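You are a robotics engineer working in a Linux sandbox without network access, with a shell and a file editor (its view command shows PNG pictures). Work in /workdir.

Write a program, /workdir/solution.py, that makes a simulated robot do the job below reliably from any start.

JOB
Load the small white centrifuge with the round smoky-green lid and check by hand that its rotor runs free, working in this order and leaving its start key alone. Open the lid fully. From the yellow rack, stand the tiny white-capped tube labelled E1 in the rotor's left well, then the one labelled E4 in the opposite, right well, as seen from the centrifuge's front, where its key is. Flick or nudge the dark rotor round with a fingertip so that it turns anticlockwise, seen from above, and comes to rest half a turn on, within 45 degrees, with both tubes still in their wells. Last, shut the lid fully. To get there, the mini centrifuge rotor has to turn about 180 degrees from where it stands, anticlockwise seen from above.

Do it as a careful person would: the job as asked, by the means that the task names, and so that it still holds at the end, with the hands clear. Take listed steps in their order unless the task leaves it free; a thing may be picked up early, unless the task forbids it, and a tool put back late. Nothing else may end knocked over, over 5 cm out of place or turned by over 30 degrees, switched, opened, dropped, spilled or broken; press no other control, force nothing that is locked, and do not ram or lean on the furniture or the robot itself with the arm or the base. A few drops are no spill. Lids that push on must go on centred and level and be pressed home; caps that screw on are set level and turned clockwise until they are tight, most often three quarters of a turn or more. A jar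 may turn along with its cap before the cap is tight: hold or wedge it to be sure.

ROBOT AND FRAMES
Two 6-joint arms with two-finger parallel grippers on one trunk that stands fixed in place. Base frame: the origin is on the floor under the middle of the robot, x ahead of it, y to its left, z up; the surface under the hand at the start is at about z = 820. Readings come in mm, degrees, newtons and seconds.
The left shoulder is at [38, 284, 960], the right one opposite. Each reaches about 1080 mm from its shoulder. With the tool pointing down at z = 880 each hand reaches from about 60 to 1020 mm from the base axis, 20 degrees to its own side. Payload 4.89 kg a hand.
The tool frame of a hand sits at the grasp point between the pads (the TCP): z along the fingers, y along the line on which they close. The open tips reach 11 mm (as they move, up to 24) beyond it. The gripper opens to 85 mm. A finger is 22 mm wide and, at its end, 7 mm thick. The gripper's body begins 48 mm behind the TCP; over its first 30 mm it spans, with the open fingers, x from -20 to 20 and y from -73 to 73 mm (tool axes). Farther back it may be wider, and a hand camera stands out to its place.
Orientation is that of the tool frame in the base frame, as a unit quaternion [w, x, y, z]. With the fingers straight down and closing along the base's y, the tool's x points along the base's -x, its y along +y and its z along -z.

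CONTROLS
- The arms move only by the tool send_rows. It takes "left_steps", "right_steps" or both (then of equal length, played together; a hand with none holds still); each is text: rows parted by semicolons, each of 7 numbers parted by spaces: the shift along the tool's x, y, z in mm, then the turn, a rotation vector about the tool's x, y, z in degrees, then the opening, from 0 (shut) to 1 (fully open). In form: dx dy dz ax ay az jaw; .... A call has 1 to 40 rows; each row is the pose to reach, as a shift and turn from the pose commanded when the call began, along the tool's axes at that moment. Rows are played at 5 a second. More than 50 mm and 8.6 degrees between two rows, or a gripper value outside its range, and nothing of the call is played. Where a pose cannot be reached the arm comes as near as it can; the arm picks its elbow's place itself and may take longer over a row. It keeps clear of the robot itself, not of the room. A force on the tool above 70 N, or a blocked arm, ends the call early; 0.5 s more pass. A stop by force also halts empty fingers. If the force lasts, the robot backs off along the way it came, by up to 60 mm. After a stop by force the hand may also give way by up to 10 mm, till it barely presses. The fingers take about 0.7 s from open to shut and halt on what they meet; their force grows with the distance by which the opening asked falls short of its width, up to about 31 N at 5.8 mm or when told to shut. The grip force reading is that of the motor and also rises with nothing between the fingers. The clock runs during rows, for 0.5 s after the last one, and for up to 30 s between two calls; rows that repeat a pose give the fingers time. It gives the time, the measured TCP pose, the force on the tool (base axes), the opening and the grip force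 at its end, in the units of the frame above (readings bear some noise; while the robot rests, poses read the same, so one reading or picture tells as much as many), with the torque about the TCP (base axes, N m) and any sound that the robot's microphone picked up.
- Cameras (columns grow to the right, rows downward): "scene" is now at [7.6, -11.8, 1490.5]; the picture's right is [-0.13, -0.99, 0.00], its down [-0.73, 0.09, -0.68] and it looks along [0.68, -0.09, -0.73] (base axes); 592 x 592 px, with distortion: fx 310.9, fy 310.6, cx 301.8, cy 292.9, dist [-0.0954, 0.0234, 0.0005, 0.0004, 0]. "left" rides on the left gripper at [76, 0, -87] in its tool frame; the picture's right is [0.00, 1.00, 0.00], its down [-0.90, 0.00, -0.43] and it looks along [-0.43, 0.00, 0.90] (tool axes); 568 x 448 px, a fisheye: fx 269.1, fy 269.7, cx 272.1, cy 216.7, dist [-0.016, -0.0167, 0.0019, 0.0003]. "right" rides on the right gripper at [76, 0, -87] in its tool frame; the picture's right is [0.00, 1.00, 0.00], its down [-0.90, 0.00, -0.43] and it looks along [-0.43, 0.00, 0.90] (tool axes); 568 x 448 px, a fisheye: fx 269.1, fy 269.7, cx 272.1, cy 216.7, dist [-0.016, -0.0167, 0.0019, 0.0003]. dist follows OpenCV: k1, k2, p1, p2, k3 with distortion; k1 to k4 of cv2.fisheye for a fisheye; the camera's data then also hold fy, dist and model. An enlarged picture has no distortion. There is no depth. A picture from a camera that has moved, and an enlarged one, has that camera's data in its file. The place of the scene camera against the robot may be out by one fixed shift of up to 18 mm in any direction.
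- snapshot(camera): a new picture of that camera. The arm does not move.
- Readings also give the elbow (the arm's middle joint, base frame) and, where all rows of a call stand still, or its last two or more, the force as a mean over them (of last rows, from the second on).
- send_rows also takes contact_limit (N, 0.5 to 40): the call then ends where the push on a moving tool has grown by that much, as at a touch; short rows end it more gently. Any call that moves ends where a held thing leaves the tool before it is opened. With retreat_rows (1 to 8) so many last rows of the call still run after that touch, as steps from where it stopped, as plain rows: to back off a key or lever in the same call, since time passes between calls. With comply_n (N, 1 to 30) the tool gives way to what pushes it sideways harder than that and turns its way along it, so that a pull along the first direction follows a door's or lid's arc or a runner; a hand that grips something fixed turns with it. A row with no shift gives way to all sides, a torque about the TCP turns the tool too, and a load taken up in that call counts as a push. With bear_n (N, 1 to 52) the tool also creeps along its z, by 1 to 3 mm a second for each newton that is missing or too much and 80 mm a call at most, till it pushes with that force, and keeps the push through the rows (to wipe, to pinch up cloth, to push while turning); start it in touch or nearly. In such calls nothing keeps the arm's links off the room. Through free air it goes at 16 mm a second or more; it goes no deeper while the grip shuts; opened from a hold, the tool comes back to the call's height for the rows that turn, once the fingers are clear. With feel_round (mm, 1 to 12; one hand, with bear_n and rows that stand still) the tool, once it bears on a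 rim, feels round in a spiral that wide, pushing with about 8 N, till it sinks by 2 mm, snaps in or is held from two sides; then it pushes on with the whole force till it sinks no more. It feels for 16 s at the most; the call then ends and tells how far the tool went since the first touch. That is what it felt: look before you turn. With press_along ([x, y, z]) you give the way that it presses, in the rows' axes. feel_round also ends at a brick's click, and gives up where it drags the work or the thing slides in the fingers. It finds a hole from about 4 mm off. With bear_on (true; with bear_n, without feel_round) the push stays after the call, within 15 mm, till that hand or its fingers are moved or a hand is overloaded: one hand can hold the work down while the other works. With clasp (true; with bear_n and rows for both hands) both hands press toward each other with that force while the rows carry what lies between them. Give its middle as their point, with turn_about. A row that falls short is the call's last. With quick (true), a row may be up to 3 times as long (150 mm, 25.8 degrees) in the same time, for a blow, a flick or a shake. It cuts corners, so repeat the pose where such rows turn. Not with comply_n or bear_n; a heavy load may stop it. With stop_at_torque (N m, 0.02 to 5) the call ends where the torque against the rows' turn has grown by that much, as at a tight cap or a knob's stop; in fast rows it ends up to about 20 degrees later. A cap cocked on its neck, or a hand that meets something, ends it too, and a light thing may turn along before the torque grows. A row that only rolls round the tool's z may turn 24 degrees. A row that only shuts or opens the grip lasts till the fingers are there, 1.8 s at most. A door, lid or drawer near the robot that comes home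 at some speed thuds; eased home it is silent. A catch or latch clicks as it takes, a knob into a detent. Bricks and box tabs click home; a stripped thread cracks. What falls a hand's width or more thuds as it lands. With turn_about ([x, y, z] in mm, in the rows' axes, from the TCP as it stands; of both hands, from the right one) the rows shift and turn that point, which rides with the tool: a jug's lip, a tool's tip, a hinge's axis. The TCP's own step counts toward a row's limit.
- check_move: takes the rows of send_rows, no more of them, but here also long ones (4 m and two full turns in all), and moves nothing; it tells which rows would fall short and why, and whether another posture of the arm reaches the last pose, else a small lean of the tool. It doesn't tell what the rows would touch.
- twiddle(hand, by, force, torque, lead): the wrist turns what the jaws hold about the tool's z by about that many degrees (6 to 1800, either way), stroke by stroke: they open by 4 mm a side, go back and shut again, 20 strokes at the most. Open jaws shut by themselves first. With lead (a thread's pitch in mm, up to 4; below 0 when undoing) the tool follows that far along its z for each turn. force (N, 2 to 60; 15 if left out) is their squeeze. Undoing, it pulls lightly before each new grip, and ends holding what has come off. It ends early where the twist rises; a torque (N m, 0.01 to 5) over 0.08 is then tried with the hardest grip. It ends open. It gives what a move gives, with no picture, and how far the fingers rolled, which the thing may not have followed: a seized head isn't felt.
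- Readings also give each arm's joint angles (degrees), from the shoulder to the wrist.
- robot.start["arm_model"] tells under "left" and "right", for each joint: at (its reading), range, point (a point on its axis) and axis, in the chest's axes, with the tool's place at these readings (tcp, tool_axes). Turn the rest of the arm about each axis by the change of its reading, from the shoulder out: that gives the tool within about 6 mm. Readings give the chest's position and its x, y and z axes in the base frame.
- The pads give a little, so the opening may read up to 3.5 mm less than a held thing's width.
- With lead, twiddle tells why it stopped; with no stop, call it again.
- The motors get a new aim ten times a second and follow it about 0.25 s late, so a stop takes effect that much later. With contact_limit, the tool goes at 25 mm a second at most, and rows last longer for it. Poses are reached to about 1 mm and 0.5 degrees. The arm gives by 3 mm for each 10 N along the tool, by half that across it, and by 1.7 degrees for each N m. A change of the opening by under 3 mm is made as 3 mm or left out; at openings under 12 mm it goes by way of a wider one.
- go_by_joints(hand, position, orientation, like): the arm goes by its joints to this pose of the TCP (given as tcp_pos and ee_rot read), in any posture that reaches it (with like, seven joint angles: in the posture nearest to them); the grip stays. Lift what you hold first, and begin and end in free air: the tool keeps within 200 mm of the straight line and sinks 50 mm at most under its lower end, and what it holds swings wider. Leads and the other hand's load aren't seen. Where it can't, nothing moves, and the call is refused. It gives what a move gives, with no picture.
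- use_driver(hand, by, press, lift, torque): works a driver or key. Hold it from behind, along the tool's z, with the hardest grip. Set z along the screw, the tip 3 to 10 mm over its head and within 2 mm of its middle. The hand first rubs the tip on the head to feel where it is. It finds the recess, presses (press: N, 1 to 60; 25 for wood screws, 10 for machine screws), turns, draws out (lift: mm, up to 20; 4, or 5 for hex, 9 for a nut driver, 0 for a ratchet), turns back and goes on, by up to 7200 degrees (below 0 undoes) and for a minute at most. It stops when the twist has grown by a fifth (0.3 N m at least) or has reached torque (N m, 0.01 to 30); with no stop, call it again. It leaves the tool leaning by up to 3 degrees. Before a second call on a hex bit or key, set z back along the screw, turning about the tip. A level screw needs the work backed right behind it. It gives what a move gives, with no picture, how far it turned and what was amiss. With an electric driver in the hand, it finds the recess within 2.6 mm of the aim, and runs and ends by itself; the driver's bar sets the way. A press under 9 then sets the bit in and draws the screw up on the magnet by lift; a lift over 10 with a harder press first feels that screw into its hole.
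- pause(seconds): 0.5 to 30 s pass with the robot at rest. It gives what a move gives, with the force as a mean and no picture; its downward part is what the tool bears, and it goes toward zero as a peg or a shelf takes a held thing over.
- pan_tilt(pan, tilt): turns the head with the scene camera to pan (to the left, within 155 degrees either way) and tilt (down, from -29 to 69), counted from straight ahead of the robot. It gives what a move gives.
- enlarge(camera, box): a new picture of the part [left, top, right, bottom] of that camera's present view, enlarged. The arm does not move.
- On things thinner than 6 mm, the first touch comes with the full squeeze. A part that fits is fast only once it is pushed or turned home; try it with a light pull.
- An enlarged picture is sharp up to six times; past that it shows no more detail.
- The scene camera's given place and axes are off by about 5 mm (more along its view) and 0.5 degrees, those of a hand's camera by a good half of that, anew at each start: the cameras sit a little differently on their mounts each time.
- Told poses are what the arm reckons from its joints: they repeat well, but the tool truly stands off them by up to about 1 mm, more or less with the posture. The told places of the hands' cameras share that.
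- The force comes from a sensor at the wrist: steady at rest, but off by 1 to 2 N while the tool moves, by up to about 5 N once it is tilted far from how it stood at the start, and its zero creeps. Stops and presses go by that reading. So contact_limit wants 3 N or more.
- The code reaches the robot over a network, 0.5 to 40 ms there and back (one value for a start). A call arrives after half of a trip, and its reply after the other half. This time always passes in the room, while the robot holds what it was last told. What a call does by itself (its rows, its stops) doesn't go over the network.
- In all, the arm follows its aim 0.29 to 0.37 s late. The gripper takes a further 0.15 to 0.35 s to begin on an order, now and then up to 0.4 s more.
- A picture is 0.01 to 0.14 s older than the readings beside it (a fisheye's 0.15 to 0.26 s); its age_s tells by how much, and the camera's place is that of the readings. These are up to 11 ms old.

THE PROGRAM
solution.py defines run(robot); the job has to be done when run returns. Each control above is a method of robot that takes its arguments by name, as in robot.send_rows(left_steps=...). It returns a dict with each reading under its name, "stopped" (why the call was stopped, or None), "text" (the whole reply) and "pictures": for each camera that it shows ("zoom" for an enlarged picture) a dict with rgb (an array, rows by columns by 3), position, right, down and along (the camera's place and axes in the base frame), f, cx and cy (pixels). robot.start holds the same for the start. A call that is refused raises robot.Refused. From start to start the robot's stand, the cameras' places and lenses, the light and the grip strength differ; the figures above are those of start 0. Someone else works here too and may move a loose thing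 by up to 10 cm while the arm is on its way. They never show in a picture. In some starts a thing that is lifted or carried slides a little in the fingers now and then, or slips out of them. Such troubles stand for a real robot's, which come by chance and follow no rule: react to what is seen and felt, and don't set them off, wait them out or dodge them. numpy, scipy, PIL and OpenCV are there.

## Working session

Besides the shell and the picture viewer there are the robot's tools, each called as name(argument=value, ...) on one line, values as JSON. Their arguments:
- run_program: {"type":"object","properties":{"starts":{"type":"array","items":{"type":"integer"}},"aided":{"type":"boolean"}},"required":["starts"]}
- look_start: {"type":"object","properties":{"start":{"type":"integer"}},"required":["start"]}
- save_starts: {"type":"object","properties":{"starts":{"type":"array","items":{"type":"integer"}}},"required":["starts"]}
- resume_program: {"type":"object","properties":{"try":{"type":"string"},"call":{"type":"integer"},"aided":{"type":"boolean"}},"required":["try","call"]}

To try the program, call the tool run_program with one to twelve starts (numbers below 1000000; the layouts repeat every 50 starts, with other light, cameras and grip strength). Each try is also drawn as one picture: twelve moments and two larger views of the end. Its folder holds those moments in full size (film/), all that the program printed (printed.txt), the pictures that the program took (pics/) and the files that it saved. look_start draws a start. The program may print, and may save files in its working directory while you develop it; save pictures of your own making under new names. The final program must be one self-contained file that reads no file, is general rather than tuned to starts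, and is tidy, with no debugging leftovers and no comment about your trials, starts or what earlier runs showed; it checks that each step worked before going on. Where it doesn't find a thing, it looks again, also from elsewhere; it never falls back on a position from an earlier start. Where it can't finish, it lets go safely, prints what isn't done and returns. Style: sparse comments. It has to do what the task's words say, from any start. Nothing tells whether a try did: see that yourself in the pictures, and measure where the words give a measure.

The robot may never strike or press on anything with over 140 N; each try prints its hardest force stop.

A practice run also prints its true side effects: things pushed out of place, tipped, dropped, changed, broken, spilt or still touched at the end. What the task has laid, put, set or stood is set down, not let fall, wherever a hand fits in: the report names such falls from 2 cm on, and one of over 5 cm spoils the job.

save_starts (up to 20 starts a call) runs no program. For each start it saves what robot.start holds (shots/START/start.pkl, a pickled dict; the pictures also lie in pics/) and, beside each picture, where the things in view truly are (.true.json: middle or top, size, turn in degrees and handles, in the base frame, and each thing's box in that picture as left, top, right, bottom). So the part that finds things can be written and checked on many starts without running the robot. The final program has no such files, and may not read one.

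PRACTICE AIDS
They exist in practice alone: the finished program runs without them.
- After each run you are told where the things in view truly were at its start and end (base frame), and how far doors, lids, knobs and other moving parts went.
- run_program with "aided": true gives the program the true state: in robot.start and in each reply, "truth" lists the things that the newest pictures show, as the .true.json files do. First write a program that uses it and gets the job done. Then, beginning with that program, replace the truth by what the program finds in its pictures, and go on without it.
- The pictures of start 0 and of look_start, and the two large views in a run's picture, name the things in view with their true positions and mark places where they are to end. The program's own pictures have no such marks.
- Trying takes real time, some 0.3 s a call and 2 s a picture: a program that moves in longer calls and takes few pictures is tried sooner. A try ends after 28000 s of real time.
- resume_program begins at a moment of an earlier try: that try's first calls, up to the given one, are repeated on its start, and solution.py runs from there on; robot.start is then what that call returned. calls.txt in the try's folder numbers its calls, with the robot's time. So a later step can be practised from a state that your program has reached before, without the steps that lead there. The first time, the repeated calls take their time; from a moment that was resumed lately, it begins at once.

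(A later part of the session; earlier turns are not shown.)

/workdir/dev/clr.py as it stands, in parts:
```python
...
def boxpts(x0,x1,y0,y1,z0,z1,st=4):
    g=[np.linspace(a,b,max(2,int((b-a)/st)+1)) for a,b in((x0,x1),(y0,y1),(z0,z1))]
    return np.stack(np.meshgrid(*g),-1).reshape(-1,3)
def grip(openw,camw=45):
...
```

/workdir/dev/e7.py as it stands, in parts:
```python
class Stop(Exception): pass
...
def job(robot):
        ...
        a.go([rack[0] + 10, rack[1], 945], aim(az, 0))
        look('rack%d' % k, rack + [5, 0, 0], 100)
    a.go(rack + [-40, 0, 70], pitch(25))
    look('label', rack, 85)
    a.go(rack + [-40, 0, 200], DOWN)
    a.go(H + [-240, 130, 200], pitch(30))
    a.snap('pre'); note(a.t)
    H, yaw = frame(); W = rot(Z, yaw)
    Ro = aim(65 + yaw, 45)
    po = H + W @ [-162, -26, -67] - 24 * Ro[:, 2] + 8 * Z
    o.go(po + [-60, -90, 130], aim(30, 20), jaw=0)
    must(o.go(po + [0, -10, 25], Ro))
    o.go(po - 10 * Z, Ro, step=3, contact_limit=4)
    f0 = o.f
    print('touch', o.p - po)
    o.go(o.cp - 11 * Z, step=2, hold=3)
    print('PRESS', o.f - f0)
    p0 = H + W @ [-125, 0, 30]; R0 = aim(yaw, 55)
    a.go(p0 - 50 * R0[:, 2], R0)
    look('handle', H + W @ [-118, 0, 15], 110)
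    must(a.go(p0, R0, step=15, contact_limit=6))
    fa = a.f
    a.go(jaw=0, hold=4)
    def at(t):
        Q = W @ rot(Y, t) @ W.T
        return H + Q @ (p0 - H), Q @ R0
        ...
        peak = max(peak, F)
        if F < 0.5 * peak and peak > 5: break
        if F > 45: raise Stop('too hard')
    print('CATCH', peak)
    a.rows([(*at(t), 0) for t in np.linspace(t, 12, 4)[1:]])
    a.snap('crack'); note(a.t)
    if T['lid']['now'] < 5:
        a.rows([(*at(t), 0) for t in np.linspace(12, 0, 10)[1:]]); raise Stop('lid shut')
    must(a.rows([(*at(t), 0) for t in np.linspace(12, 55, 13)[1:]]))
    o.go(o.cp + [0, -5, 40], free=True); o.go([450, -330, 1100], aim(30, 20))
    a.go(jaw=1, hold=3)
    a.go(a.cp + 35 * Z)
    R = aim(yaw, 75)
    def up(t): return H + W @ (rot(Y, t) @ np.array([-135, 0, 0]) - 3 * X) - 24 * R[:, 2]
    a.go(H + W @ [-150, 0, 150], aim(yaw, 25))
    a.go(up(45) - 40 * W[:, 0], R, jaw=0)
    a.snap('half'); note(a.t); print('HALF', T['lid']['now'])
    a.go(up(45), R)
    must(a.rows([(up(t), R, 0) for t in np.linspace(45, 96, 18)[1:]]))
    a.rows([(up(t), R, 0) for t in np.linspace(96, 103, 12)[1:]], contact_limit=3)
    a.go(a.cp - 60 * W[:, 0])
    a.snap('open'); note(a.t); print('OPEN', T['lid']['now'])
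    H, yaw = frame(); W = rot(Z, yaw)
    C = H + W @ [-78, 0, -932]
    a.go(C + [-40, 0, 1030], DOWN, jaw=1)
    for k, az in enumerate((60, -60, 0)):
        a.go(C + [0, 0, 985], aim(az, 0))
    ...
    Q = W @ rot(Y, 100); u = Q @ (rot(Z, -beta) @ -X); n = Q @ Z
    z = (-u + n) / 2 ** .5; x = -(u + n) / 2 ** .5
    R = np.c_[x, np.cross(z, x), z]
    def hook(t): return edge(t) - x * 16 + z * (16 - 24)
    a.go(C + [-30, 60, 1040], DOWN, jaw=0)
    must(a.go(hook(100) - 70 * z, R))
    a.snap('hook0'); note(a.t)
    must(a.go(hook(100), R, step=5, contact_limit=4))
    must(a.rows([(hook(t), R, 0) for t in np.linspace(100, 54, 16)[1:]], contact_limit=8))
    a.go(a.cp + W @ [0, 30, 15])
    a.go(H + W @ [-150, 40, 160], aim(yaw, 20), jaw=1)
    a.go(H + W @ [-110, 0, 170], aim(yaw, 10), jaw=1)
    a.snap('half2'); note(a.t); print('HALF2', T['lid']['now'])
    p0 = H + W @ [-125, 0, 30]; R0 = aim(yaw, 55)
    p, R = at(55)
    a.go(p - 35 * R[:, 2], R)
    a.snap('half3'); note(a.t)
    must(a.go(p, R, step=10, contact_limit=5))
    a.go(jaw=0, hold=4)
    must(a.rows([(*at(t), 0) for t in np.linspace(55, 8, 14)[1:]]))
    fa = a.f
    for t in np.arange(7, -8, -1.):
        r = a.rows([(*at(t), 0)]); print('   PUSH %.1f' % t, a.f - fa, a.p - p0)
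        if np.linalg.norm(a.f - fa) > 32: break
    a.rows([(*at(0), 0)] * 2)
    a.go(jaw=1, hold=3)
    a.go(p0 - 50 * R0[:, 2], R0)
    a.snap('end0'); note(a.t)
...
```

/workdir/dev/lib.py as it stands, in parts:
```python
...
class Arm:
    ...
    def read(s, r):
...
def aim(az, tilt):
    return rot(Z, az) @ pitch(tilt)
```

```bash
cd /workdir/dev; cat > clr2.py <<'E'
from clr import *
for camw in (25,45):
  GL=grip(85,camw);GR=grip(0,camw)
  for tip,az,tilt,pt in [([-163,-41],65,45,55),([-162,-26],65,45,55),([-163,-35],65,45,45),([-163,-35],70,48,45),([-163,-35],75,48,45),([-163,-33],70,50,45),([-163,-38],70,50,45),([-163,-38],60,50,45),([-163,-38],70,50,40)]:
    Ro=aim(az,tilt);po=np.array([*tip,-67])-24*Ro[:,2]+4*Z
    A=GR@Ro.T+po
    T=cKDTree(A);R0=aim(0,pt);p0=np.array([-125,0,30.])
    ds=[];w=[]
    for k in (0,15,30,50):
        d,i=T.query(GL@R0.T+p0-k*R0[:,2]);ds.append(d.min());w.append((GL[d.argmin()],GR[i[d.argmin()]]))
    m=A[:,2]<8
    bowl=(np.hypot(A[m,0]+80,A[m,1])-71).min()
    print(camw,tip,az,tilt,pt,'left',np.round(ds),'bowl %.1f'%bowl,'lowest cam z %.0f'%(932+(boxpts(55,103,-45,45,-118,-76)@Ro.T+po)[:,2].min()), w[0],w[-1])
E
python clr2.py | sed 's/array//g'
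```

```text
25 [-163, -41] 65 45 55 left [0. 1. 2. 8.] bowl 11.8 lowest cam z 867 (([ 20.  , -68.94, -54.  ]), ([-53.  ,   4.17, -75.  ])) (([ 20. , -64.7, -33. ]), ([-53.  ,  25.  , -91.67]))
25 [-162, -26] 65 45 55 left [0. 0. 0. 1.] bowl 5.4 lowest cam z 867 (([ 12.  , -68.94, -78.  ]), ([ -53.  ,   12.5 , -104.17])) (([ 20.  , -68.02, -39.  ]), ([ -49.  ,   25.  , -108.33]))
25 [-163, -35] 65 45 45 left [ 1.  4.  8. 14.] bowl 9.3 lowest cam z 867 (([ 20.  , -71.34, -45.  ]), ([-53.  ,  -8.33, -79.17])) (([ 20., -73., -48.]), ([ -53.  ,   25.  , -116.67]))
25 [-163, -35] 70 48 45 left [ 5. 10. 15. 22.] bowl 9.7 lowest cam z 859 (([ 20., -73., -48.]), ([-53.  ,  -4.17, -79.17])) (([ 20.  , -58.05, -21.  ]), ([-53.  ,  16.67, -83.33]))
25 [-163, -35] 75 48 45 left [ 4. 10. 16. 23.] bowl 9.5 lowest cam z 859 (([ 20.  , -69.68, -42.  ]), ([-53.  ,  -4.17, -75.  ])) (([ 20.  , -58.05, -21.  ]), ([-53.  ,  20.83, -83.33]))
25 [-163, -33] 70 50 45 left [ 7. 12. 17. 25.] bowl 9.1 lowest cam z 854 (([ 20.  , -69.68, -42.  ]), ([-53.  ,  -8.33, -75.  ])) (([ 20.  , -58.05, -21.  ]), ([-53.  ,  16.67, -83.33]))
25 [-163, -38] 70 50 45 left [10. 15. 21. 28.] bowl 11.1 lowest cam z 854 (([ 20.  , -71.34, -45.  ]), ([-53.  ,  -4.17, -75.  ])) (([ 20.  , -58.05, -21.  ]), ([-53.  ,  16.67, -79.17]))
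25 [-163, -38] 60 50 45 left [11. 15. 20. 26.] bowl 11.0 lowest cam z 854 (([ 20., -73., -48.]), ([-53.  ,  -8.33, -75.  ])) (([ 20.  , -58.05, -21.  ]), ([-53.  ,  12.5 , -83.33]))
25 [-163, -38] 70 50 40 left [13. 19. 24. 33.] bowl 11.1 lowest cam z 854 (([ 20.  , -69.68, -42.  ]), ([-53.  ,  -8.33, -75.  ])) (([ 20.  , -58.05, -21.  ]), ([-53.  ,  16.67, -83.33]))
45 [-163, -41] 65 45 55 left [0. 1. 2. 8.] bowl 11.8 lowest cam z 867 (([ 20.  , -68.94, -54.  ]), ([-53.  ,   4.17, -75.  ])) (([ 20. , -64.7, -33. ]), ([-53.  ,  25.  , -91.67]))
45 [-162, -26] 65 45 55 left [0. 0. 0. 1.] bowl 5.4 lowest cam z 867 (([ 12.  , -68.94, -78.  ]), ([ -53.  ,   12.5 , -104.17])) (([ 20.  , -68.02, -39.  ]), ([ -49.  ,   25.  , -108.33]))
45 [-163, -35] 65 45 45 left [ 1.  4.  8. 14.] bowl 9.3 lowest cam z 867 (([ 20.  , -71.34, -45.  ]), ([-53.  ,  -8.33, -79.17])) (([ 20., -73., -48.]), ([ -53.  ,   25.  , -116.67]))
45 [-163, -35] 70 48 45 left [ 5. 10. 15. 22.] bowl 9.7 lowest cam z 859 (([ 20., -73., -48.]), ([-53.  ,  -4.17, -79.17])) (([ 20.  , -58.05, -21.  ]), ([-53.  ,  16.67, -83.33]))
45 [-163, -35] 75 48 45 left [ 4. 10. 16. 23.] bowl 9.5 lowest cam z 859 (([ 20.  , -69.68, -42.  ]), ([-53.  ,  -4.17, -75.  ])) (([ 20.  , -58.05, -21.  ]), ([-53.  ,  20.83, -83.33]))
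45 [-163, -33] 70 50 45 left [ 7. 12. 17. 25.] bowl 9.1 lowest cam z 854 (([ 20.  , -69.68, -42.  ]), ([-53.  ,  -8.33, -75.  ])) (([ 20.  , -58.05, -21.  ]), ([-53.  ,  16.67, -83.33]))
45 [-163, -38] 70 50 45 left [10. 15. 21. 28.] bowl 11.1 lowest cam z 854 (([ 20.  , -71.34, -45.  ]), ([-53.  ,  -4.17, -75.  ])) (([ 20.  , -58.05, -21.  ]), ([-53.  ,  16.67, -79.17]))
45 [-163, -38] 60 50 45 left [11. 15. 20. 26.] bowl 11.0 lowest cam z 854 (([ 20., -73., -48.]), ([-53.  ,  -8.33, -75.  ])) (([ 20.  , -58.05, -21.  ]), ([-53.  ,  12.5 , -83.33]))
45 [-163, -38] 70 50 40 left [13. 19. 24. 33.] bowl 11.1 lowest cam z 854 (([ 20.  , -69.68, -42.  ]), ([-53.  ,  -8.33, -75.  ])) (([ 20.  , -58.05, -21.  ]), ([-53.  ,  16.67, -83.33]))
```

```bash
cd /workdir/dev; python - <<'E'
s=open('e7.py').read()
s=s.replace("Ro = aim(65 + yaw, 45)","Ro = aim(68 + yaw, 50)").replace("[-162, -26, -67]","[-163, -36, -67]")
s=s.replace("R0 = aim(yaw, 55)","R0 = aim(yaw, 45)").replace("np.linspace(12, 55, 13)","np.linspace(12, 50, 12)")
s=s.replace("up(45)","up(40)").replace("np.linspace(45, 96, 18)","np.linspace(40, 96, 20)")
s=s.replace("np.linspace(100, 54, 16)","np.linspace(100, 52, 16)").replace("p, R = at(55)","p, R = at(50)").replace("np.linspace(55, 8, 14)","np.linspace(50, 8, 14)")
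open('e8.py','w').write(s)
E
cat lib.py e8.py > ../solution.py
```

```text
(no output)
```

run_program(starts=[1,2,3], aided=true)

```text
start 1: the program ran to its end; ended at 235 s after 167 calls; force stops 0; side effects: none; picture: runs/012_start1/film.png
truly, at the start (base frame, mm): mini centrifuge lid middle [661.0, 0.0, 935.0], turned to -0.0 degrees (shut 0.0, open 100.0); micro tube middle [510.0, 41.0, 849.0], turned -84.0 degrees; micro tube middle [510.0, -21.0, 849.0], turned -104.0 degrees; sample tube middle [516.0, 250.0, 879.0], turned -75.0 degrees; sample tube middle [516.0, 221.0, 879.0], turned -92.0 degrees; sample tube middle [516.0, 279.0, 879.0], turned -74.0 degrees; sample tube middle [516.0, 192.0, 879.0], turned -100.0 degrees; sample tube middle [545.0, 279.0, 879.0], turned -102.0 degrees; sample tube middle [516.0, 308.0, 879.0], turned -115.0 degrees; sample tube middle [545.0, 308.0, 879.0], turned -101.0 degrees; lab bottle middle [849.0, 240.0, 1206.0], turned -89.0 degrees; block heater setpoint dial middle [591.0, 242.0, 862.0], turned to 0.0 degrees (shut 0.0, open 270.0); block heater power switch middle [594.0, 186.0, 866.0], turned to -7.0 degrees (shut -7.0, open 7.0); tube rack middle [530.0, 250.0, 847.0], turned -90.0 degrees; lab bottle middle [850.0, 141.0, 1206.0], turned -71.0 degrees; lab bottle middle [858.0, 346.0, 1223.0], turned -104.0 degrees
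truly, at the end (base frame, mm): mini centrifuge lid middle [663.0, -1.0, 935.0], turned to -0.0 degrees (shut 0.0, open 100.0); mini centrifuge left well top [668.0, -35.0, 872.0], turned 92.0 degrees; sample tube middle [516.0, 250.0, 879.0], turned -75.0 degrees; sample tube middle [516.0, 221.0, 879.0], turned -92.0 degrees; sample tube middle [516.0, 279.0, 879.0], turned -74.0 degrees; sample tube middle [545.0, 279.0, 879.0], turned -102.0 degrees; sample tube middle [516.0, 192.0, 879.0], turned -100.0 degrees; sample tube middle [516.0, 308.0, 879.0], turned -115.0 degrees; sample tube middle [545.0, 308.0, 879.0], turned -101.0 degrees; lab spoon middle [495.0, -332.0, 822.0], turned -90.0 degrees; beaker middle [600.0, -350.0, 857.0], turned -90.0 degrees; lab timer add key middle [548.0, -444.0, 843.0], slid to -0.0 (shut 0.0, open 2.0); block heater setpoint dial middle [591.0, 242.0, 862.0], turned to 0.0 degrees (shut 0.0, open 270.0); tube rack middle [530.0, 250.0, 847.0], turned -90.0 degrees; lab timer start key middle [543.0, -467.0, 843.0], slid to -0.0 (shut 0.0, open 2.0); block heater power switch middle [594.0, 186.0, 866.0], turned to -7.0 degrees (shut -7.0, open 7.0)
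truly, parts that move: mini centrifuge lid turns from 0 (shut) to 100 (open) degrees: -0 at the start, -0 to 100 on the way, -0 at the end; block heater setpoint dial turns from 0 (shut) to 270 (open) degrees: 0 at the start, 0 to 0 on the way, 0 at the end; block heater power switch turns from -7 (shut) to 7 (open) degrees: -7 at the start, -7 to -7 on the way, -7 at the end; lab timer add key slides from 0 (shut) to 2 (open) mm: -0 at the start, -0 to -0 on the way, -0 at the end; lab timer start key slides from 0 (shut) to 2 (open) mm: -0 at the start, -0 to -0 on the way, -0 at the end; mini centrifuge start key slides from 0 (shut) to 2 (open) mm: -0 at the start, -0 to -0 on the way, -0 at the end; mini centrifuge rotor turns from 0 (shut) to 360 (open) degrees: 0 at the start, -0.1 to 182.2 on the way, 182.2 at the end
 0.05  0.9 ]
l 1 want [618.5   0.3 959.8] err [-0.4   0.05  2.39] ang [ 0.52 -0.41 -0.08] f [ 0.5 -0.5  6.2] None open 52.8 38.5 stop None t 220.8 []
   PUSH -1.0 [0.9 0.5 4.1] [-0.91  0.05  0.2 ]
l 1 want [618.    0.3 957.6] err [-0.24  0.14  4.08] ang [ 0.42 -0.29 -0.12] f [ 1.3 -1.6  9.6] None open 52.8 38.5 stop None t 221.6 []
   PUSH -2.0 [ 1.7 -0.6  7.5] [-1.21  0.15 -0.3 ]
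l 1 want [617.6   0.3 955.4] err [-0.31  0.14  5.68] ang [ 0.49 -0.31  0.04] f [ 1.  -1.3 12.6] None open 52.8 38.6 stop None t 222.4 []
   PUSH -3.0 [ 1.4 -0.3 10.5] [-1.71  0.15 -0.9 ]
l 1 want [617.2   0.3 953.2] err [-0.22 -0.07  7.19] ang [ 0.49 -0.54  0.04] f [ 1.6  1.5 16.7] None open 52.8 38.3 stop None t 223.2 []
   PUSH -4.0 [ 2.   2.5 14.6] [-2.01 -0.05 -1.6 ]
l 1 want [616.9   0.3 951. ] err [-0.17  0.23  9.01] ang [ 0.39 -0.93 -0.  ] f [ 2.4  0.2 18.5] None open 52.8 39.3 stop None t 224.0 []
   PUSH -5.0 [ 2.8  1.2 16.4] [-2.31  0.25 -2.  ]
l 1 want [616.6   0.3 948.8] err [-0.06 -0.27  7.33] ang [ 0.08 -0.85 -0.15] f [ 1.8  0.7 15.4] None open 52.8 38.0 stop None t 224.8 ['heard: click']
   PUSH -6.0 [ 2.2  1.7 13.3] [-2.51 -0.25 -5.9 ]
l 1 want [616.3   0.3 946.5] err [-0.18 -0.28  9.36] ang [ 0.09 -0.82 -0.15] f [ 2.2 -1.5 20.2] None open 52.8 39.4 stop None t 225.6 []
   PUSH -7.0 [ 2.6 -0.5 18.1] [-2.91 -0.25 -6.1 ]
l 2 want [619.    0.2 962. ] err [ 0.59 -0.25 -3.3 ] ang [ 0.35  0.18 -0.27] f [ 1.5 -1.2 -2.5] None open 52.8 38.6 stop None t 226.6 []
l 4 want [619.    0.2 962. ] err [-0.41 -0.15 -0.3 ] ang [ 0.31 -0.29 -0.17] f [ 1.  -0.6  1. ] [0.9, -0.62, -0.71] open 85.1 0.1 stop None t 228.4 []
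l 3 want [583.7   0.6 997.4] err [-0.35  0.4  -0.26] ang [ 0.31 -0.29 -0.17] f [ 1.5 -0.6  0.7] None open 85.1 0.1 stop None t 229.6 []
  TT {'lid': ([663.0, -1.0, 935.0], -0.0), 'mini centrifuge': ([659.0, -1.0, 874.0], -90.0), 'rotor': ([667.0, -1.0, 876.0], 182.2), 'micro tube rack': ([520.0, 6.0, 831.0], -89.0)} [([668.0, -34.0, 897.0], 0), ([665.0, 33.0, 897.0], 0)]
l 8 want [ 649.   -1. 1032.] err [-0.2 -0.3  0. ] ang [ 0.34 -0.23 -0.34] f [ 0.3 -0.7  0.9] None open 85.1 0.0 stop None t 231.8 []
  TT {'lid': ([663.0, -1.0, 935.0], -0.0), 'mini centrifuge': ([659.0, -1.0, 874.0], -90.0), 'rotor': ([667.0, -1.0, 876.0], 182.2), 'micro tube rack': ([520.0, 6.0, 831.0], -89.0)} [([668.0, -34.0, 897.0], 0), ([665.0, 33.0, 897.0], 0)]
l 12 want [ 500.  250. 1150.] err [-0.1 -0.7  0.5] ang [ 0.23 -0.46 -0.34] f [-0.5 -0.5  0.6] None open 85.1 0.1 stop None t 234.8 []

start 2: the program ran to its end; ended at 224 s after 154 calls; force stops 0; side effects: none; picture: runs/012_start2/film.png
truly, at the start (base frame, mm): mini centrifuge lid middle [761.0, 0.0, 935.0], turned to -0.0 degrees (shut 0.0, open 100.0); micro tube middle [610.0, 41.0, 849.0], turned -84.0 degrees; micro tube middle [610.0, -21.0, 849.0], turned -104.0 degrees; sample tube middle [616.0, 192.0, 879.0], turned -100.0 degrees; sample tube middle [616.0, 221.0, 879.0], turned -92.0 degrees; sample tube middle [616.0, 250.0, 879.0], turned -75.0 degrees; sample tube middle [616.0, 279.0, 879.0], turned -74.0 degrees; sample tube middle [616.0, 308.0, 879.0], turned -115.0 degrees; sample tube middle [645.0, 279.0, 879.0], turned -102.0 degrees; sample tube middle [645.0, 308.0, 879.0], turned -101.0 degrees; tube rack middle [630.0, 250.0, 847.0], turned -90.0 degrees
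truly, at the end (base frame, mm): mini centrifuge lid middle [762.0, 0.0, 935.0], turned to -0.0 degrees (shut 0.0, open 100.0); mini centrifuge left well top [766.0, -34.0, 872.0], turned 90.0 degrees; sample tube middle [616.0, 250.0, 879.0], turned -75.0 degrees; sample tube middle [616.0, 279.0, 879.0], turned -74.0 degrees; sample tube middle [616.0, 221.0, 879.0], turned -92.0 degrees; sample tube middle [616.0, 308.0, 879.0], turned -115.0 degrees; sample tube middle [616.0, 192.0, 879.0], turned -100.0 degrees; sample tube middle [645.0, 279.0, 879.0], turned -102.0 degrees; sample tube middle [645.0, 308.0, 879.0], turned -101.0 degrees; lab spoon middle [595.0, -332.0, 822.0], turned -90.0 degrees; tube rack middle [630.0, 250.0, 847.0], turned -90.0 degrees; lab timer add key middle [648.0, -444.0, 843.0], slid to -0.0 (shut 0.0, open 2.0); block heater setpoint dial middle [691.0, 242.0, 862.0], turned to 0.0 degrees (shut 0.0, open 270.0); lab timer start key middle [643.0, -467.0, 843.0], slid to -0.0 (shut 0.0, open 2.0); block heater power switch middle [694.0, 186.0, 866.0], turned to -7.0 degrees (shut -7.0, open 7.0); beaker middle [700.0, -350.0, 857.0], turned -90.0 degrees
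truly, parts that move: mini centrifuge lid turns from 0 (shut) to 100 (open) degrees: -0 at the start, -0 to 100 on the way, -0 at the end; block heater setpoint dial turns from 0 (shut) to 270 (open) degrees: 0 at the start, 0 to 0 on the way, 0 at the end; block heater power switch turns from -7 (shut) to 7 (open) degrees: -7 at the start, -7 to -7 on the way, -7 at the end; lab timer add key slides from 0 (shut) to 2 (open) mm: -0 at the start, -0 to -0 on the way, -0 at the end; lab timer start key slides from 0 (shut) to 2 (open) mm: -0 at the start, -0 to -0 on the way, -0 at the end; mini centrifuge start key slides from 0 (shut) to 2 (open) mm: -0 at the start, -0 to -0 on the way, -0 at the end; mini centrifuge rotor turns from 0 (shut) to 360 (open) degrees: 0 at the start, 0 to 179.9 on the way, 179.9 at the end
.45  0.2 ]
l 1 want [717.5  -1.3 959.8] err [-6.6   0.45  1.39] ang [ 0.26 -2.92  0.03] f [-4.5  0.7  4.3] None open 52.5 43.3 stop None t 209.6 []
   PUSH -1.0 [ 0.4 -3.4  2.5] [-7.11  0.45 -0.8 ]
l 1 want [717.   -1.3 957.6] err [-6.54  0.56  2.38] ang [ 0.21 -3.31  0.14] f [-0.9  1.9  7.4] None open 52.5 43.5 stop None t 210.4 []
   PUSH -2.0 [ 4.  -2.2  5.6] [-7.51  0.55 -2.  ]
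l 1 want [716.6  -1.3 955.4] err [-6.41  0.26  0.68] ang [ 0.1  -3.03  0.09] f [-1.5  1.7  2.9] None open 52.5 43.4 stop None t 211.2 ['heard: click']
   PUSH -3.0 [ 3.4 -2.4  1.1] [-7.81  0.25 -5.9 ]
l 1 want [716.2  -1.3 953.2] err [-6.22  0.27  2.69] ang [ 0.19 -2.85  0.14] f [-2.4  3.2  6.2] None open 52.5 43.9 stop None t 212.0 []
   PUSH -4.0 [ 2.5 -0.9  4.4] [-8.01  0.25 -6.1 ]
l 1 want [715.9  -1.3 951. ] err [-6.17  0.27  4.61] ang [ 0.25 -3.33  0.29] f [-2.3  1.5 11. ] None open 52.5 43.2 stop None t 212.8 []
   PUSH -5.0 [ 2.6 -2.6  9.2] [-8.31  0.25 -6.4 ]
l 1 want [715.6  -1.3 948.8] err [-6.06  0.27  6.63] ang [ 0.14 -3.51  0.25] f [-1.6  3.4 15. ] None open 52.5 43.6 stop None t 213.6 []
   PUSH -6.0 [ 3.3 -0.7 13.2] [-8.51  0.25 -6.6 ]
l 1 want [715.3  -1.3 946.5] err [-6.08  0.28  8.56] ang [ 0.08 -3.54  0.09] f [-0.3  0.7 18.4] None open 52.5 43.4 stop None t 214.4 []
   PUSH -7.0 [ 4.6 -3.4 16.6] [-8.81  0.25 -6.9 ]
l 2 want [718.   -1.2 962. ] err [-6.11  0.35 -3.7 ] ang [ 0.22 -2.9   0.13] f [-2.7  0.3 -1.5] None open 52.5 43.0 stop None t 215.4 []
l 4 want [718.   -1.2 962. ] err [-5.41  0.75 -1.1 ] ang [ 0.22 -2.9   0.13] f [ 1.2  1.6 -0.6] [0.31, 1.53, -2.16] open 85.3 0.1 stop None t 217.4 []
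l 3 want [682.7  -1.6 997.4] err [-6.95  0.8  -2.56] ang [ 0.22 -2.9   0.13] f [ 1.4  1.7 -0.6] None open 85.3 0.0 stop None t 218.6 []
  TT {'lid': ([762.0, 0.0, 935.0], -0.0), 'mini centrifuge': ([759.0, 0.0, 874.0], -89.0), 'rotor': ([766.0, 0.0, 876.0], 179.9), 'micro tube rack': ([620.0, 10.0, 831.0], -90.0)} [([767.0, -35.0, 897.0], 0), ([766.0, 34.0, 897.0], 0)]
l 8 want [ 748.    0. 1032.] err [-9.1  0.5  0.6] ang [ 0.23 -2.86 -0.11] f [-0.5  0.4 -0.4] None open 85.3 0.1 stop None t 220.9 []
  TT {'lid': ([762.0, 0.0, 935.0], -0.0), 'mini centrifuge': ([759.0, 0.0, 874.0], -89.0), 'rotor': ([766.0, 0.0, 876.0], 179.9), 'micro tube rack': ([620.0, 10.0, 831.0], -90.0)} [([767.0, -35.0, 897.0], 0), ([766.0, 34.0, 897.0], 0)]
l 14 want [ 500.  250. 1150.] err [-14.2   0.6 -12. ] ang [ 0.23 -2.98 -0.11] f [-0.7 -0.5 -0.3] None open 85.3 0.0 stop None t 224.3 []

start 3: the program ran to its end; ended at 239 s after 148 calls; force stops 0; side effects: none; picture: runs/012_start3/film.png
truly, at the start (base frame, mm): mini centrifuge lid middle [711.0, 50.0, 935.0], turned to -0.0 degrees (shut 0.0, open 100.0); micro tube middle [560.0, 91.0, 849.0], turned -84.0 degrees; micro tube middle [560.0, 29.0, 849.0], turned -104.0 degrees; sample tube middle [566.0, 242.0, 879.0], turned -100.0 degrees; sample tube middle [566.0, 271.0, 879.0], turned -92.0 degrees; sample tube middle [566.0, 300.0, 879.0], turned -75.0 degrees; sample tube middle [566.0, 329.0, 879.0], turned -74.0 degrees; sample tube middle [566.0, 358.0, 879.0], turned -115.0 degrees; sample tube middle [595.0, 329.0, 879.0], turned -102.0 degrees; sample tube middle [595.0, 358.0, 879.0], turned -101.0 degrees; tube rack middle [580.0, 300.0, 847.0], turned -90.0 degrees; block heater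 power switch middle [644.0, 236.0, 866.0], turned to -7.0 degrees (shut -7.0, open 7.0)
truly, at the end (base frame, mm): mini centrifuge lid middle [712.0, 50.0, 935.0], turned to -0.0 degrees (shut 0.0, open 100.0); mini centrifuge left well top [716.0, 16.0, 872.0], turned 90.0 degrees; sample tube middle [566.0, 242.0, 879.0], turned -100.0 degrees; sample tube middle [566.0, 271.0, 879.0], turned -92.0 degrees; sample tube middle [566.0, 300.0, 879.0], turned -75.0 degrees; sample tube middle [566.0, 329.0, 879.0], turned -74.0 degrees; sample tube middle [595.0, 329.0, 879.0], turned -102.0 degrees; lab spoon middle [545.0, -282.0, 822.0], turned -90.0 degrees; sample tube middle [566.0, 358.0, 879.0], turned -115.0 degrees; lab timer add key middle [598.0, -394.0, 843.0], slid to -0.0 (shut 0.0, open 2.0); sample tube middle [595.0, 358.0, 879.0], turned -101.0 degrees; lab timer start key middle [593.0, -417.0, 843.0], slid to -0.0 (shut 0.0, open 2.0); lab timer clear key middle [589.0, -441.0, 843.0], slid to -0.0 (shut 0.0, open 2.0); tube rack middle [580.0, 300.0, 847.0], turned -90.0 degrees; block heater power switch middle [644.0, 236.0, 866.0], turned to -7.0 degrees (shut -7.0, open 7.0); beaker middle [650.0, -300.0, 857.0], turned -90.0 degrees
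truly, parts that move: mini centrifuge lid turns from 0 (shut) to 100 (open) degrees: -0 at the start, -0 to 100 on the way, -0 at the end; block heater power switch turns from -7 (shut) to 7 (open) degrees: -7 at the start, -7 to -7 on the way, -7 at the end; block heater setpoint dial turns from 0 (shut) to 270 (open) degrees: 0 at the start, 0 to 0 on the way, 0 at the end; lab timer add key slides from 0 (shut) to 2 (open) mm: -0 at the start, -0 to -0 on the way, -0 at the end; lab timer start key slides from 0 (shut) to 2 (open) mm: -0 at the start, -0 to -0 on the way, -0 at the end; lab timer clear key slides from 0 (shut) to 2 (open) mm: -0 at the start, -0 to -0 on the way, -0 at the end; mini centrifuge start key slides from 0 (shut) to 2 (open) mm: -0 at the start, -0 to -0 on the way, -0 at the end; mini centrifuge rotor turns from 0 (shut) to 360 (open) degrees: 0 at the start, -0.1 to 179.8 on the way, 179.8 at the end
one t 221.8 []
   PUSH 0.0 [0.  1.1 2.7] [-0.1 -0.5  1.2]
l 1 want [667.5  50.  959.8] err [-0.4  -0.6   2.59] ang [ 0.47 -0.31  0.07] f [3.1 0.8 8.8] None open 52.8 29.4 stop None t 222.8 []
   PUSH -1.0 [2.8 1.7 5.3] [-0.9 -0.6  0.4]
l 1 want [667.   50.  957.6] err [-0.33 -0.7   0.78] ang [ 0.36 -0.03  0.03] f [ 0.9 -0.6  5.7] None open 52.8 29.4 stop None t 223.7 ['heard: click']
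   PUSH -2.0 [0.6 0.3 2.2] [-1.3 -0.7 -3.6]
l 1 want [666.6  50.  955.4] err [-0.2  -0.7   2.78] ang [ 0.36 -0.16  0.04] f [ 0.9 -1.1 10.1] None open 52.8 29.4 stop None t 224.6 []
   PUSH -3.0 [ 0.6 -0.2  6.6] [-1.6 -0.7 -3.8]
l 1 want [666.2  50.  953.2] err [-0.51 -0.8   4.79] ang [ 0.42 -0.65  0.19] f [ 0.7 -1.2 14.4] None open 52.8 29.1 stop None t 225.6 []
   PUSH -4.0 [ 0.4 -0.3 10.9] [-2.3 -0.8 -4. ]
l 1 want [665.9  50.  951. ] err [-0.56 -0.8   6.81] ang [ 0.26 -0.67  0.25] f [ 0.1  0.4 18.3] None open 52.8 29.8 stop None t 226.5 []
   PUSH -5.0 [-0.2  1.3 14.8] [-2.7 -0.8 -4.2]
l 1 want [665.5  50.  948.8] err [-0.25 -0.6   8.63] ang [ 0.16 -0.59  0.2 ] f [ 1.2  0.9 21.1] None open 52.8 29.3 stop None t 227.4 []
   PUSH -6.0 [ 0.9  1.8 17.6] [-2.7 -0.6 -4.6]
l 1 want [665.3  50.  946.5] err [-0.38 -0.6  10.56] ang [ 0.21 -0.98  0.36] f [ 1.1 -0.4 25.2] None open 52.8 29.7 stop None t 228.4 []
   PUSH -7.0 [ 0.8  0.5 21.7] [-3.1 -0.6 -4.9]
l 2 want [668.  50. 962.] err [ 0.1 -0.4 -2.8] ang [ 0.19  0.23 -0.17] f [-0.9 -0.6  1.3] None open 52.8 29.7 stop None t 229.5 []
l 4 want [668.  50. 962.] err [-0.5 -0.5 -0.4] ang [ 0.19 -0.03 -0.17] f [0.3 0.3 3.7] [0.03, -0.01, 1.47] open 85.2 0.0 stop None t 231.7 []
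l 3 want [632.6  50.  997.4] err [-0.14 -0.8  -0.46] ang [ 0.19 -0.03 -0.17] f [0.7 0.  3.2] None open 85.2 0.0 stop None t 233.0 []
  TT {'lid': ([712.0, 50.0, 935.0], -0.0), 'mini centrifuge': ([708.0, 50.0, 874.0], -90.0), 'rotor': ([716.0, 50.0, 876.0], 179.8), 'micro tube rack': ([570.0, 60.0, 831.0], -90.0)} [([716.0, 16.0, 897.0], 0), ([716.0, 83.0, 897.0], 0)]
l 8 want [ 698.   50. 1032.] err [-0.4 -1.  -0.2] ang [ 0.34  0.   -0.11] f [ 0.1 -0.5  0.9] None open 85.2 0.0 stop None t 235.4 []
  TT {'lid': ([712.0, 50.0, 935.0], -0.0), 'mini centrifuge': ([708.0, 50.0, 874.0], -90.0), 'rotor': ([716.0, 50.0, 876.0], 179.8), 'micro tube rack': ([570.0, 60.0, 831.0], -90.0)} [([716.0, 16.0, 897.0], 0), ([716.0, 83.0, 897.0], 0)]
l 12 want [ 500.  250. 1150.] err [-0.5 -1.   0.5] ang [ 0.34  0.   -0.11] f [ 0.6 -0.2  0.7] None open 85.2 0.1 stop None t 238.6 []
```

```bash
cd /workdir/runs; for s in 1 2 3; do echo == $s; grep -E "PULL|CATCH|HALF|OPEN|INSERT|PRESS|touch|MOVED|heard|stop [^N]" 012_start$s/printed.txt | cut -c1-200; done
```

```text
== 1
r 14 want [573.1 -53.  878.4] err [-0.31 -2.25 10.07] ang [ 0.14 -0.01 -0.04] f [-1.2  0.3 -0.1] None open 0.0 30.9 stop stopped in row 12 (right hand): the force on the tool changed by as much as was
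touch [-0.31 -2.25  0.07]
PRESS [-1.7  1.  26.1]
   PULL 1.0 [-2.1  2.6 -3.2] [-1.1  1.1 25.8] [-0.51 -2.65 -0.23]
   PULL 1.4 [-4.1  4.3 -5.4] [-1.3  0.9 25.5] [-0.51 -2.65 -0.23]
   PULL 1.8 [-3.1  4.  -8.2] [-2.1  0.2 26.4] [-0.51 -2.65 -0.23]
   PULL 2.2 [ -2.9   2.8 -10.2] [-2.5  0.4 26.8] [-0.51 -2.65 -0.23]
   PULL 2.6 [ -3.1   4.3 -10.5] [-1.6  1.  26. ] [-0.51 -2.65 -0.13]
   PULL 3.0 [ -2.8  -0.2 -13.4] [-1.8  1.4 26.2] [-0.41 -2.55 -0.23]
   PULL 3.4 [ -5.1   2.1 -16.6] [-1.9  1.3 26.3] [-0.41 -2.65 -0.13]
   PULL 3.8 [ -4.1   2.3 -18.4] [-1.6  1.3 26.2] [-0.41 -2.55 -0.23]
   PULL 4.2 [ -3.7   0.  -18.8] [-1.9  0.7 26.6] [-0.41 -2.55 -0.23]
   PULL 4.6 [ -5.7   2.7 -19.5] [-1.9  1.1 26.2] [-0.41 -2.65 -0.13]
   PULL 5.0 [ -6.    1.3 -21.3] [-1.5  1.2 26.3] [-0.41 -2.65 -0.13]
   PULL 5.4 [ -6.6   0.7 -23.2] [-1.8  1.  26.7] [-0.31 -2.75 -0.13]
   PULL 5.8 [ -7.3   0.7 -24. ] [-1.4  0.9 26.8] [-0.21 -2.65 -0.13]
   PULL 6.2 [ 0.2  1.3 -2.4] [-0.7  1.8 25.3] [-0.21 -2.45 -0.23]
CATCH 25.09541790845492
HALF 48.4
l 11 want [ 747.2    0.  1069.8] err [-4.89 -0.4   1.75] ang [ 0.19  0.11 -0.43] f [1.6 0.2 1. ] None open 0.0 31.3 stop stopped in row 11 (left hand): the force on the tool changed by as much as was 
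OPEN 100.0
l 18 want [666.  33. 922.] err [ 0.  -0.9 25.8] ang [-0.23 -0.11  0.23] f [-0.3 -0.1  0.9] None open 12.9 38.6 stop stopped in row 6 (left hand): the force on the tool changed by as much as was asked;
INSERT [0, 0] 947.8
l 18 want [667.  33. 922.] err [ 0.  -0.1 25.9] ang [0. 0. 0.] f [-0.4 -0.2  0.8] None open 12.9 38.6 stop stopped in row 6 (left hand): the force on the tool changed by as much as was asked; the comm
INSERT [1, 0] 947.9
l 18 want [665.  33. 922.] err [ 0.3 -0.1 25.8] ang [ 0.   -0.11  0.  ] f [ 0.  -0.1  1. ] None open 12.9 39.2 stop stopped in row 6 (left hand): the force on the tool changed by as much as was asked;
INSERT [-1, 0] 947.8
l 18 want [666.  34. 922.] err [ 0.  -0.2  3.7] ang [-0.    0.11 -0.  ] f [-0.2  0.1  1.2] None open 12.9 38.9 stop stopped in row 17 (left hand): the force on the tool changed by as much as was asked
INSERT [0, 1] 925.7
MOVED
l 18 want [666. -35. 922.] err [0.3 0.6 5.2] ang [-0.23  0.23  0.23] f [-0.5 -0.1  1.6] None open 12.9 38.4 stop stopped in row 16 (left hand): the force on the tool changed by as much as was asked; t
INSERT [0, 0] 927.2
HALF2 52.4
l 1 want [616.6   0.3 948.8] err [-0.06 -0.27  7.33] ang [ 0.08 -0.85 -0.15] f [ 1.8  0.7 15.4] None open 52.8 38.0 stop None t 224.8 ['heard: click']
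== 2
r 14 want [673.1 -53.  878.4] err [-0.51 -3.15 10.97] ang [-0.02  0.13 -0.25] f [0.7 0.7 1.9] None open 0.0 31.9 stop stopped in row 12 (right hand): the force on the tool changed by as much as was as
touch [-0.51 -3.15  0.97]
PRESS [-1.6 -0.3 21.9]
   PULL 1.0 [-1.8 -2.8 -0.7] [-1.8 -0.3 22.3] [-0.81 -3.55  0.77]
   PULL 1.4 [-1.5 -5.2 -3.3] [-1.1  0.6 21.9] [-0.81 -3.55  0.77]
   PULL 1.8 [-2.3 -5.7 -3.8] [-1.1  1.1 22. ] [-0.81 -3.55  0.77]
   PULL 2.2 [-1.8 -6.  -5.7] [-2.1  0.3 21.9] [-0.81 -3.55  0.77]
   PULL 2.6 [-1.7 -4.9 -5.9] [-1.7  0.  22.4] [-0.81 -3.55  0.77]
   PULL 3.0 [-4.8 -6.2 -7.9] [-1.2  0.6 22.1] [-0.81 -3.55  0.77]
   PULL 3.4 [-5.1 -4.2 -9.9] [-1.9  0.  22.3] [-0.81 -3.55  0.77]
   PULL 3.8 [ -4.8  -4.4 -11.4] [-1.8 -0.3 22.5] [-0.81 -3.55  0.77]
   PULL 4.2 [ -4.8  -5.3 -11. ] [-1.6  0.5 22.3] [-0.81 -3.55  0.77]
   PULL 4.6 [ -5.   -5.3 -12.7] [-1.2  0.6 21.9] [-0.81 -3.55  0.77]
   PULL 5.0 [ -4.   -5.  -14.2] [-2.1  0.  22.2] [-0.81 -3.55  0.77]
   PULL 5.4 [-3.2 -5.8 -0.5] [-1.1  0.7 22. ] [-0.81 -3.55  0.77]
CATCH 15.576905982896603
HALF 48.7
l 11 want [ 847.2    0.  1069.8] err [-11.69   1.3  -31.05] ang [-0.44 -0.05  0.38] f [ 0.   2.8 -0.2] None open 0.0 33.8 stop stopped in row 6 (left hand): the force on the tool changed by as much as
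OPEN 100.0
l 18 want [765.  34. 922.] err [0.4 1.1 3.8] ang [ 0.23 -0.11 -0.34] f [-0.6 -0.1  0.4] None open 12.8 44.0 stop stopped in row 17 (left hand): the force on the tool changed by as much as was asked; t
INSERT [0, 0] 925.8
l 18 want [766. -34. 922.] err [ 0.6 -0.3  5.1] ang [-0.23  0.    0.23] f [-0.8 -0.3  0.6] None open 12.5 43.8 stop stopped in row 17 (left hand): the force on the tool changed by as much as was asked
INSERT [0, 0] 927.1
HALF2 52.2
l 1 want [716.6  -1.3 955.4] err [-6.41  0.26  0.68] ang [ 0.1  -3.03  0.09] f [-1.5  1.7  2.9] None open 52.5 43.4 stop None t 211.2 ['heard: click']
== 3
r 14 want [623.1  -3.  878.4] err [-0.31 -2.45 10.47] ang [0.16 0.14 0.03] f [-0.4 -0.2  0.8] None open 0.0 24.6 stop stopped in row 12 (right hand): the force on the tool changed by as much as was as
touch [-0.31 -2.45  0.47]
PRESS [-2.1  0.5 24.4]
   PULL 1.0 [-1.6  0.7 -3.5] [-2.4  0.1 24.8] [-0.51 -2.85  0.27]
   PULL 1.4 [-3.3  0.3 -6.7] [-2.3  0.1 24.4] [-0.51 -2.85  0.27]
   PULL 1.8 [-3.8 -0.8 -8.4] [-2.1  0.3 24.6] [-0.51 -2.85  0.27]
   PULL 2.2 [ -2.9  -0.6 -10.1] [-2.8 -0.2 25.1] [-0.51 -2.85  0.27]
   PULL 2.6 [ -2.8   0.2 -10.9] [-2.6  0.1 24.6] [-0.51 -2.85  0.27]
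   PULL 3.0 [-2.3 -1.   1.3] [-0.9  1.1 23.9] [-0.51 -2.85  0.27]
CATCH 11.255665240224587
HALF 49.2
l 11 want [ 797.2   50.  1069.8] err [-7.19 -0.4   2.05] ang [-0.27  0.11 -0.21] f [ 0.2 -1.1  4.5] None open 0.0 20.2 stop stopped in row 9 (left hand): the force on the tool changed by as much as wa
OPEN 100.0
l 18 want [715.  84. 922.] err [ 0.3 -0.1  4.5] ang [ 0.23 -0.11  0.  ] f [0.8 0.  1.5] None open 12.7 29.4 stop stopped in row 18 (left hand): the force on the tool changed by as much as was asked; t
INSERT [0, 0] 926.5
l 18 want [715.  16. 922.] err [0.4 0.4 4.9] ang [-0.23 -0.    0.  ] f [0.5 0.1 2.6] None open 12.5 29.7 stop stopped in row 17 (left hand): the force on the tool changed by as much as was asked; the 
INSERT [0, 0] 926.9
HALF2 52.4
l 1 want [667.   50.  957.6] err [-0.33 -0.7   0.78] ang [ 0.36 -0.03  0.03] f [ 0.9 -0.6  5.7] None open 52.8 29.4 stop None t 223.7 ['heard: click']
```

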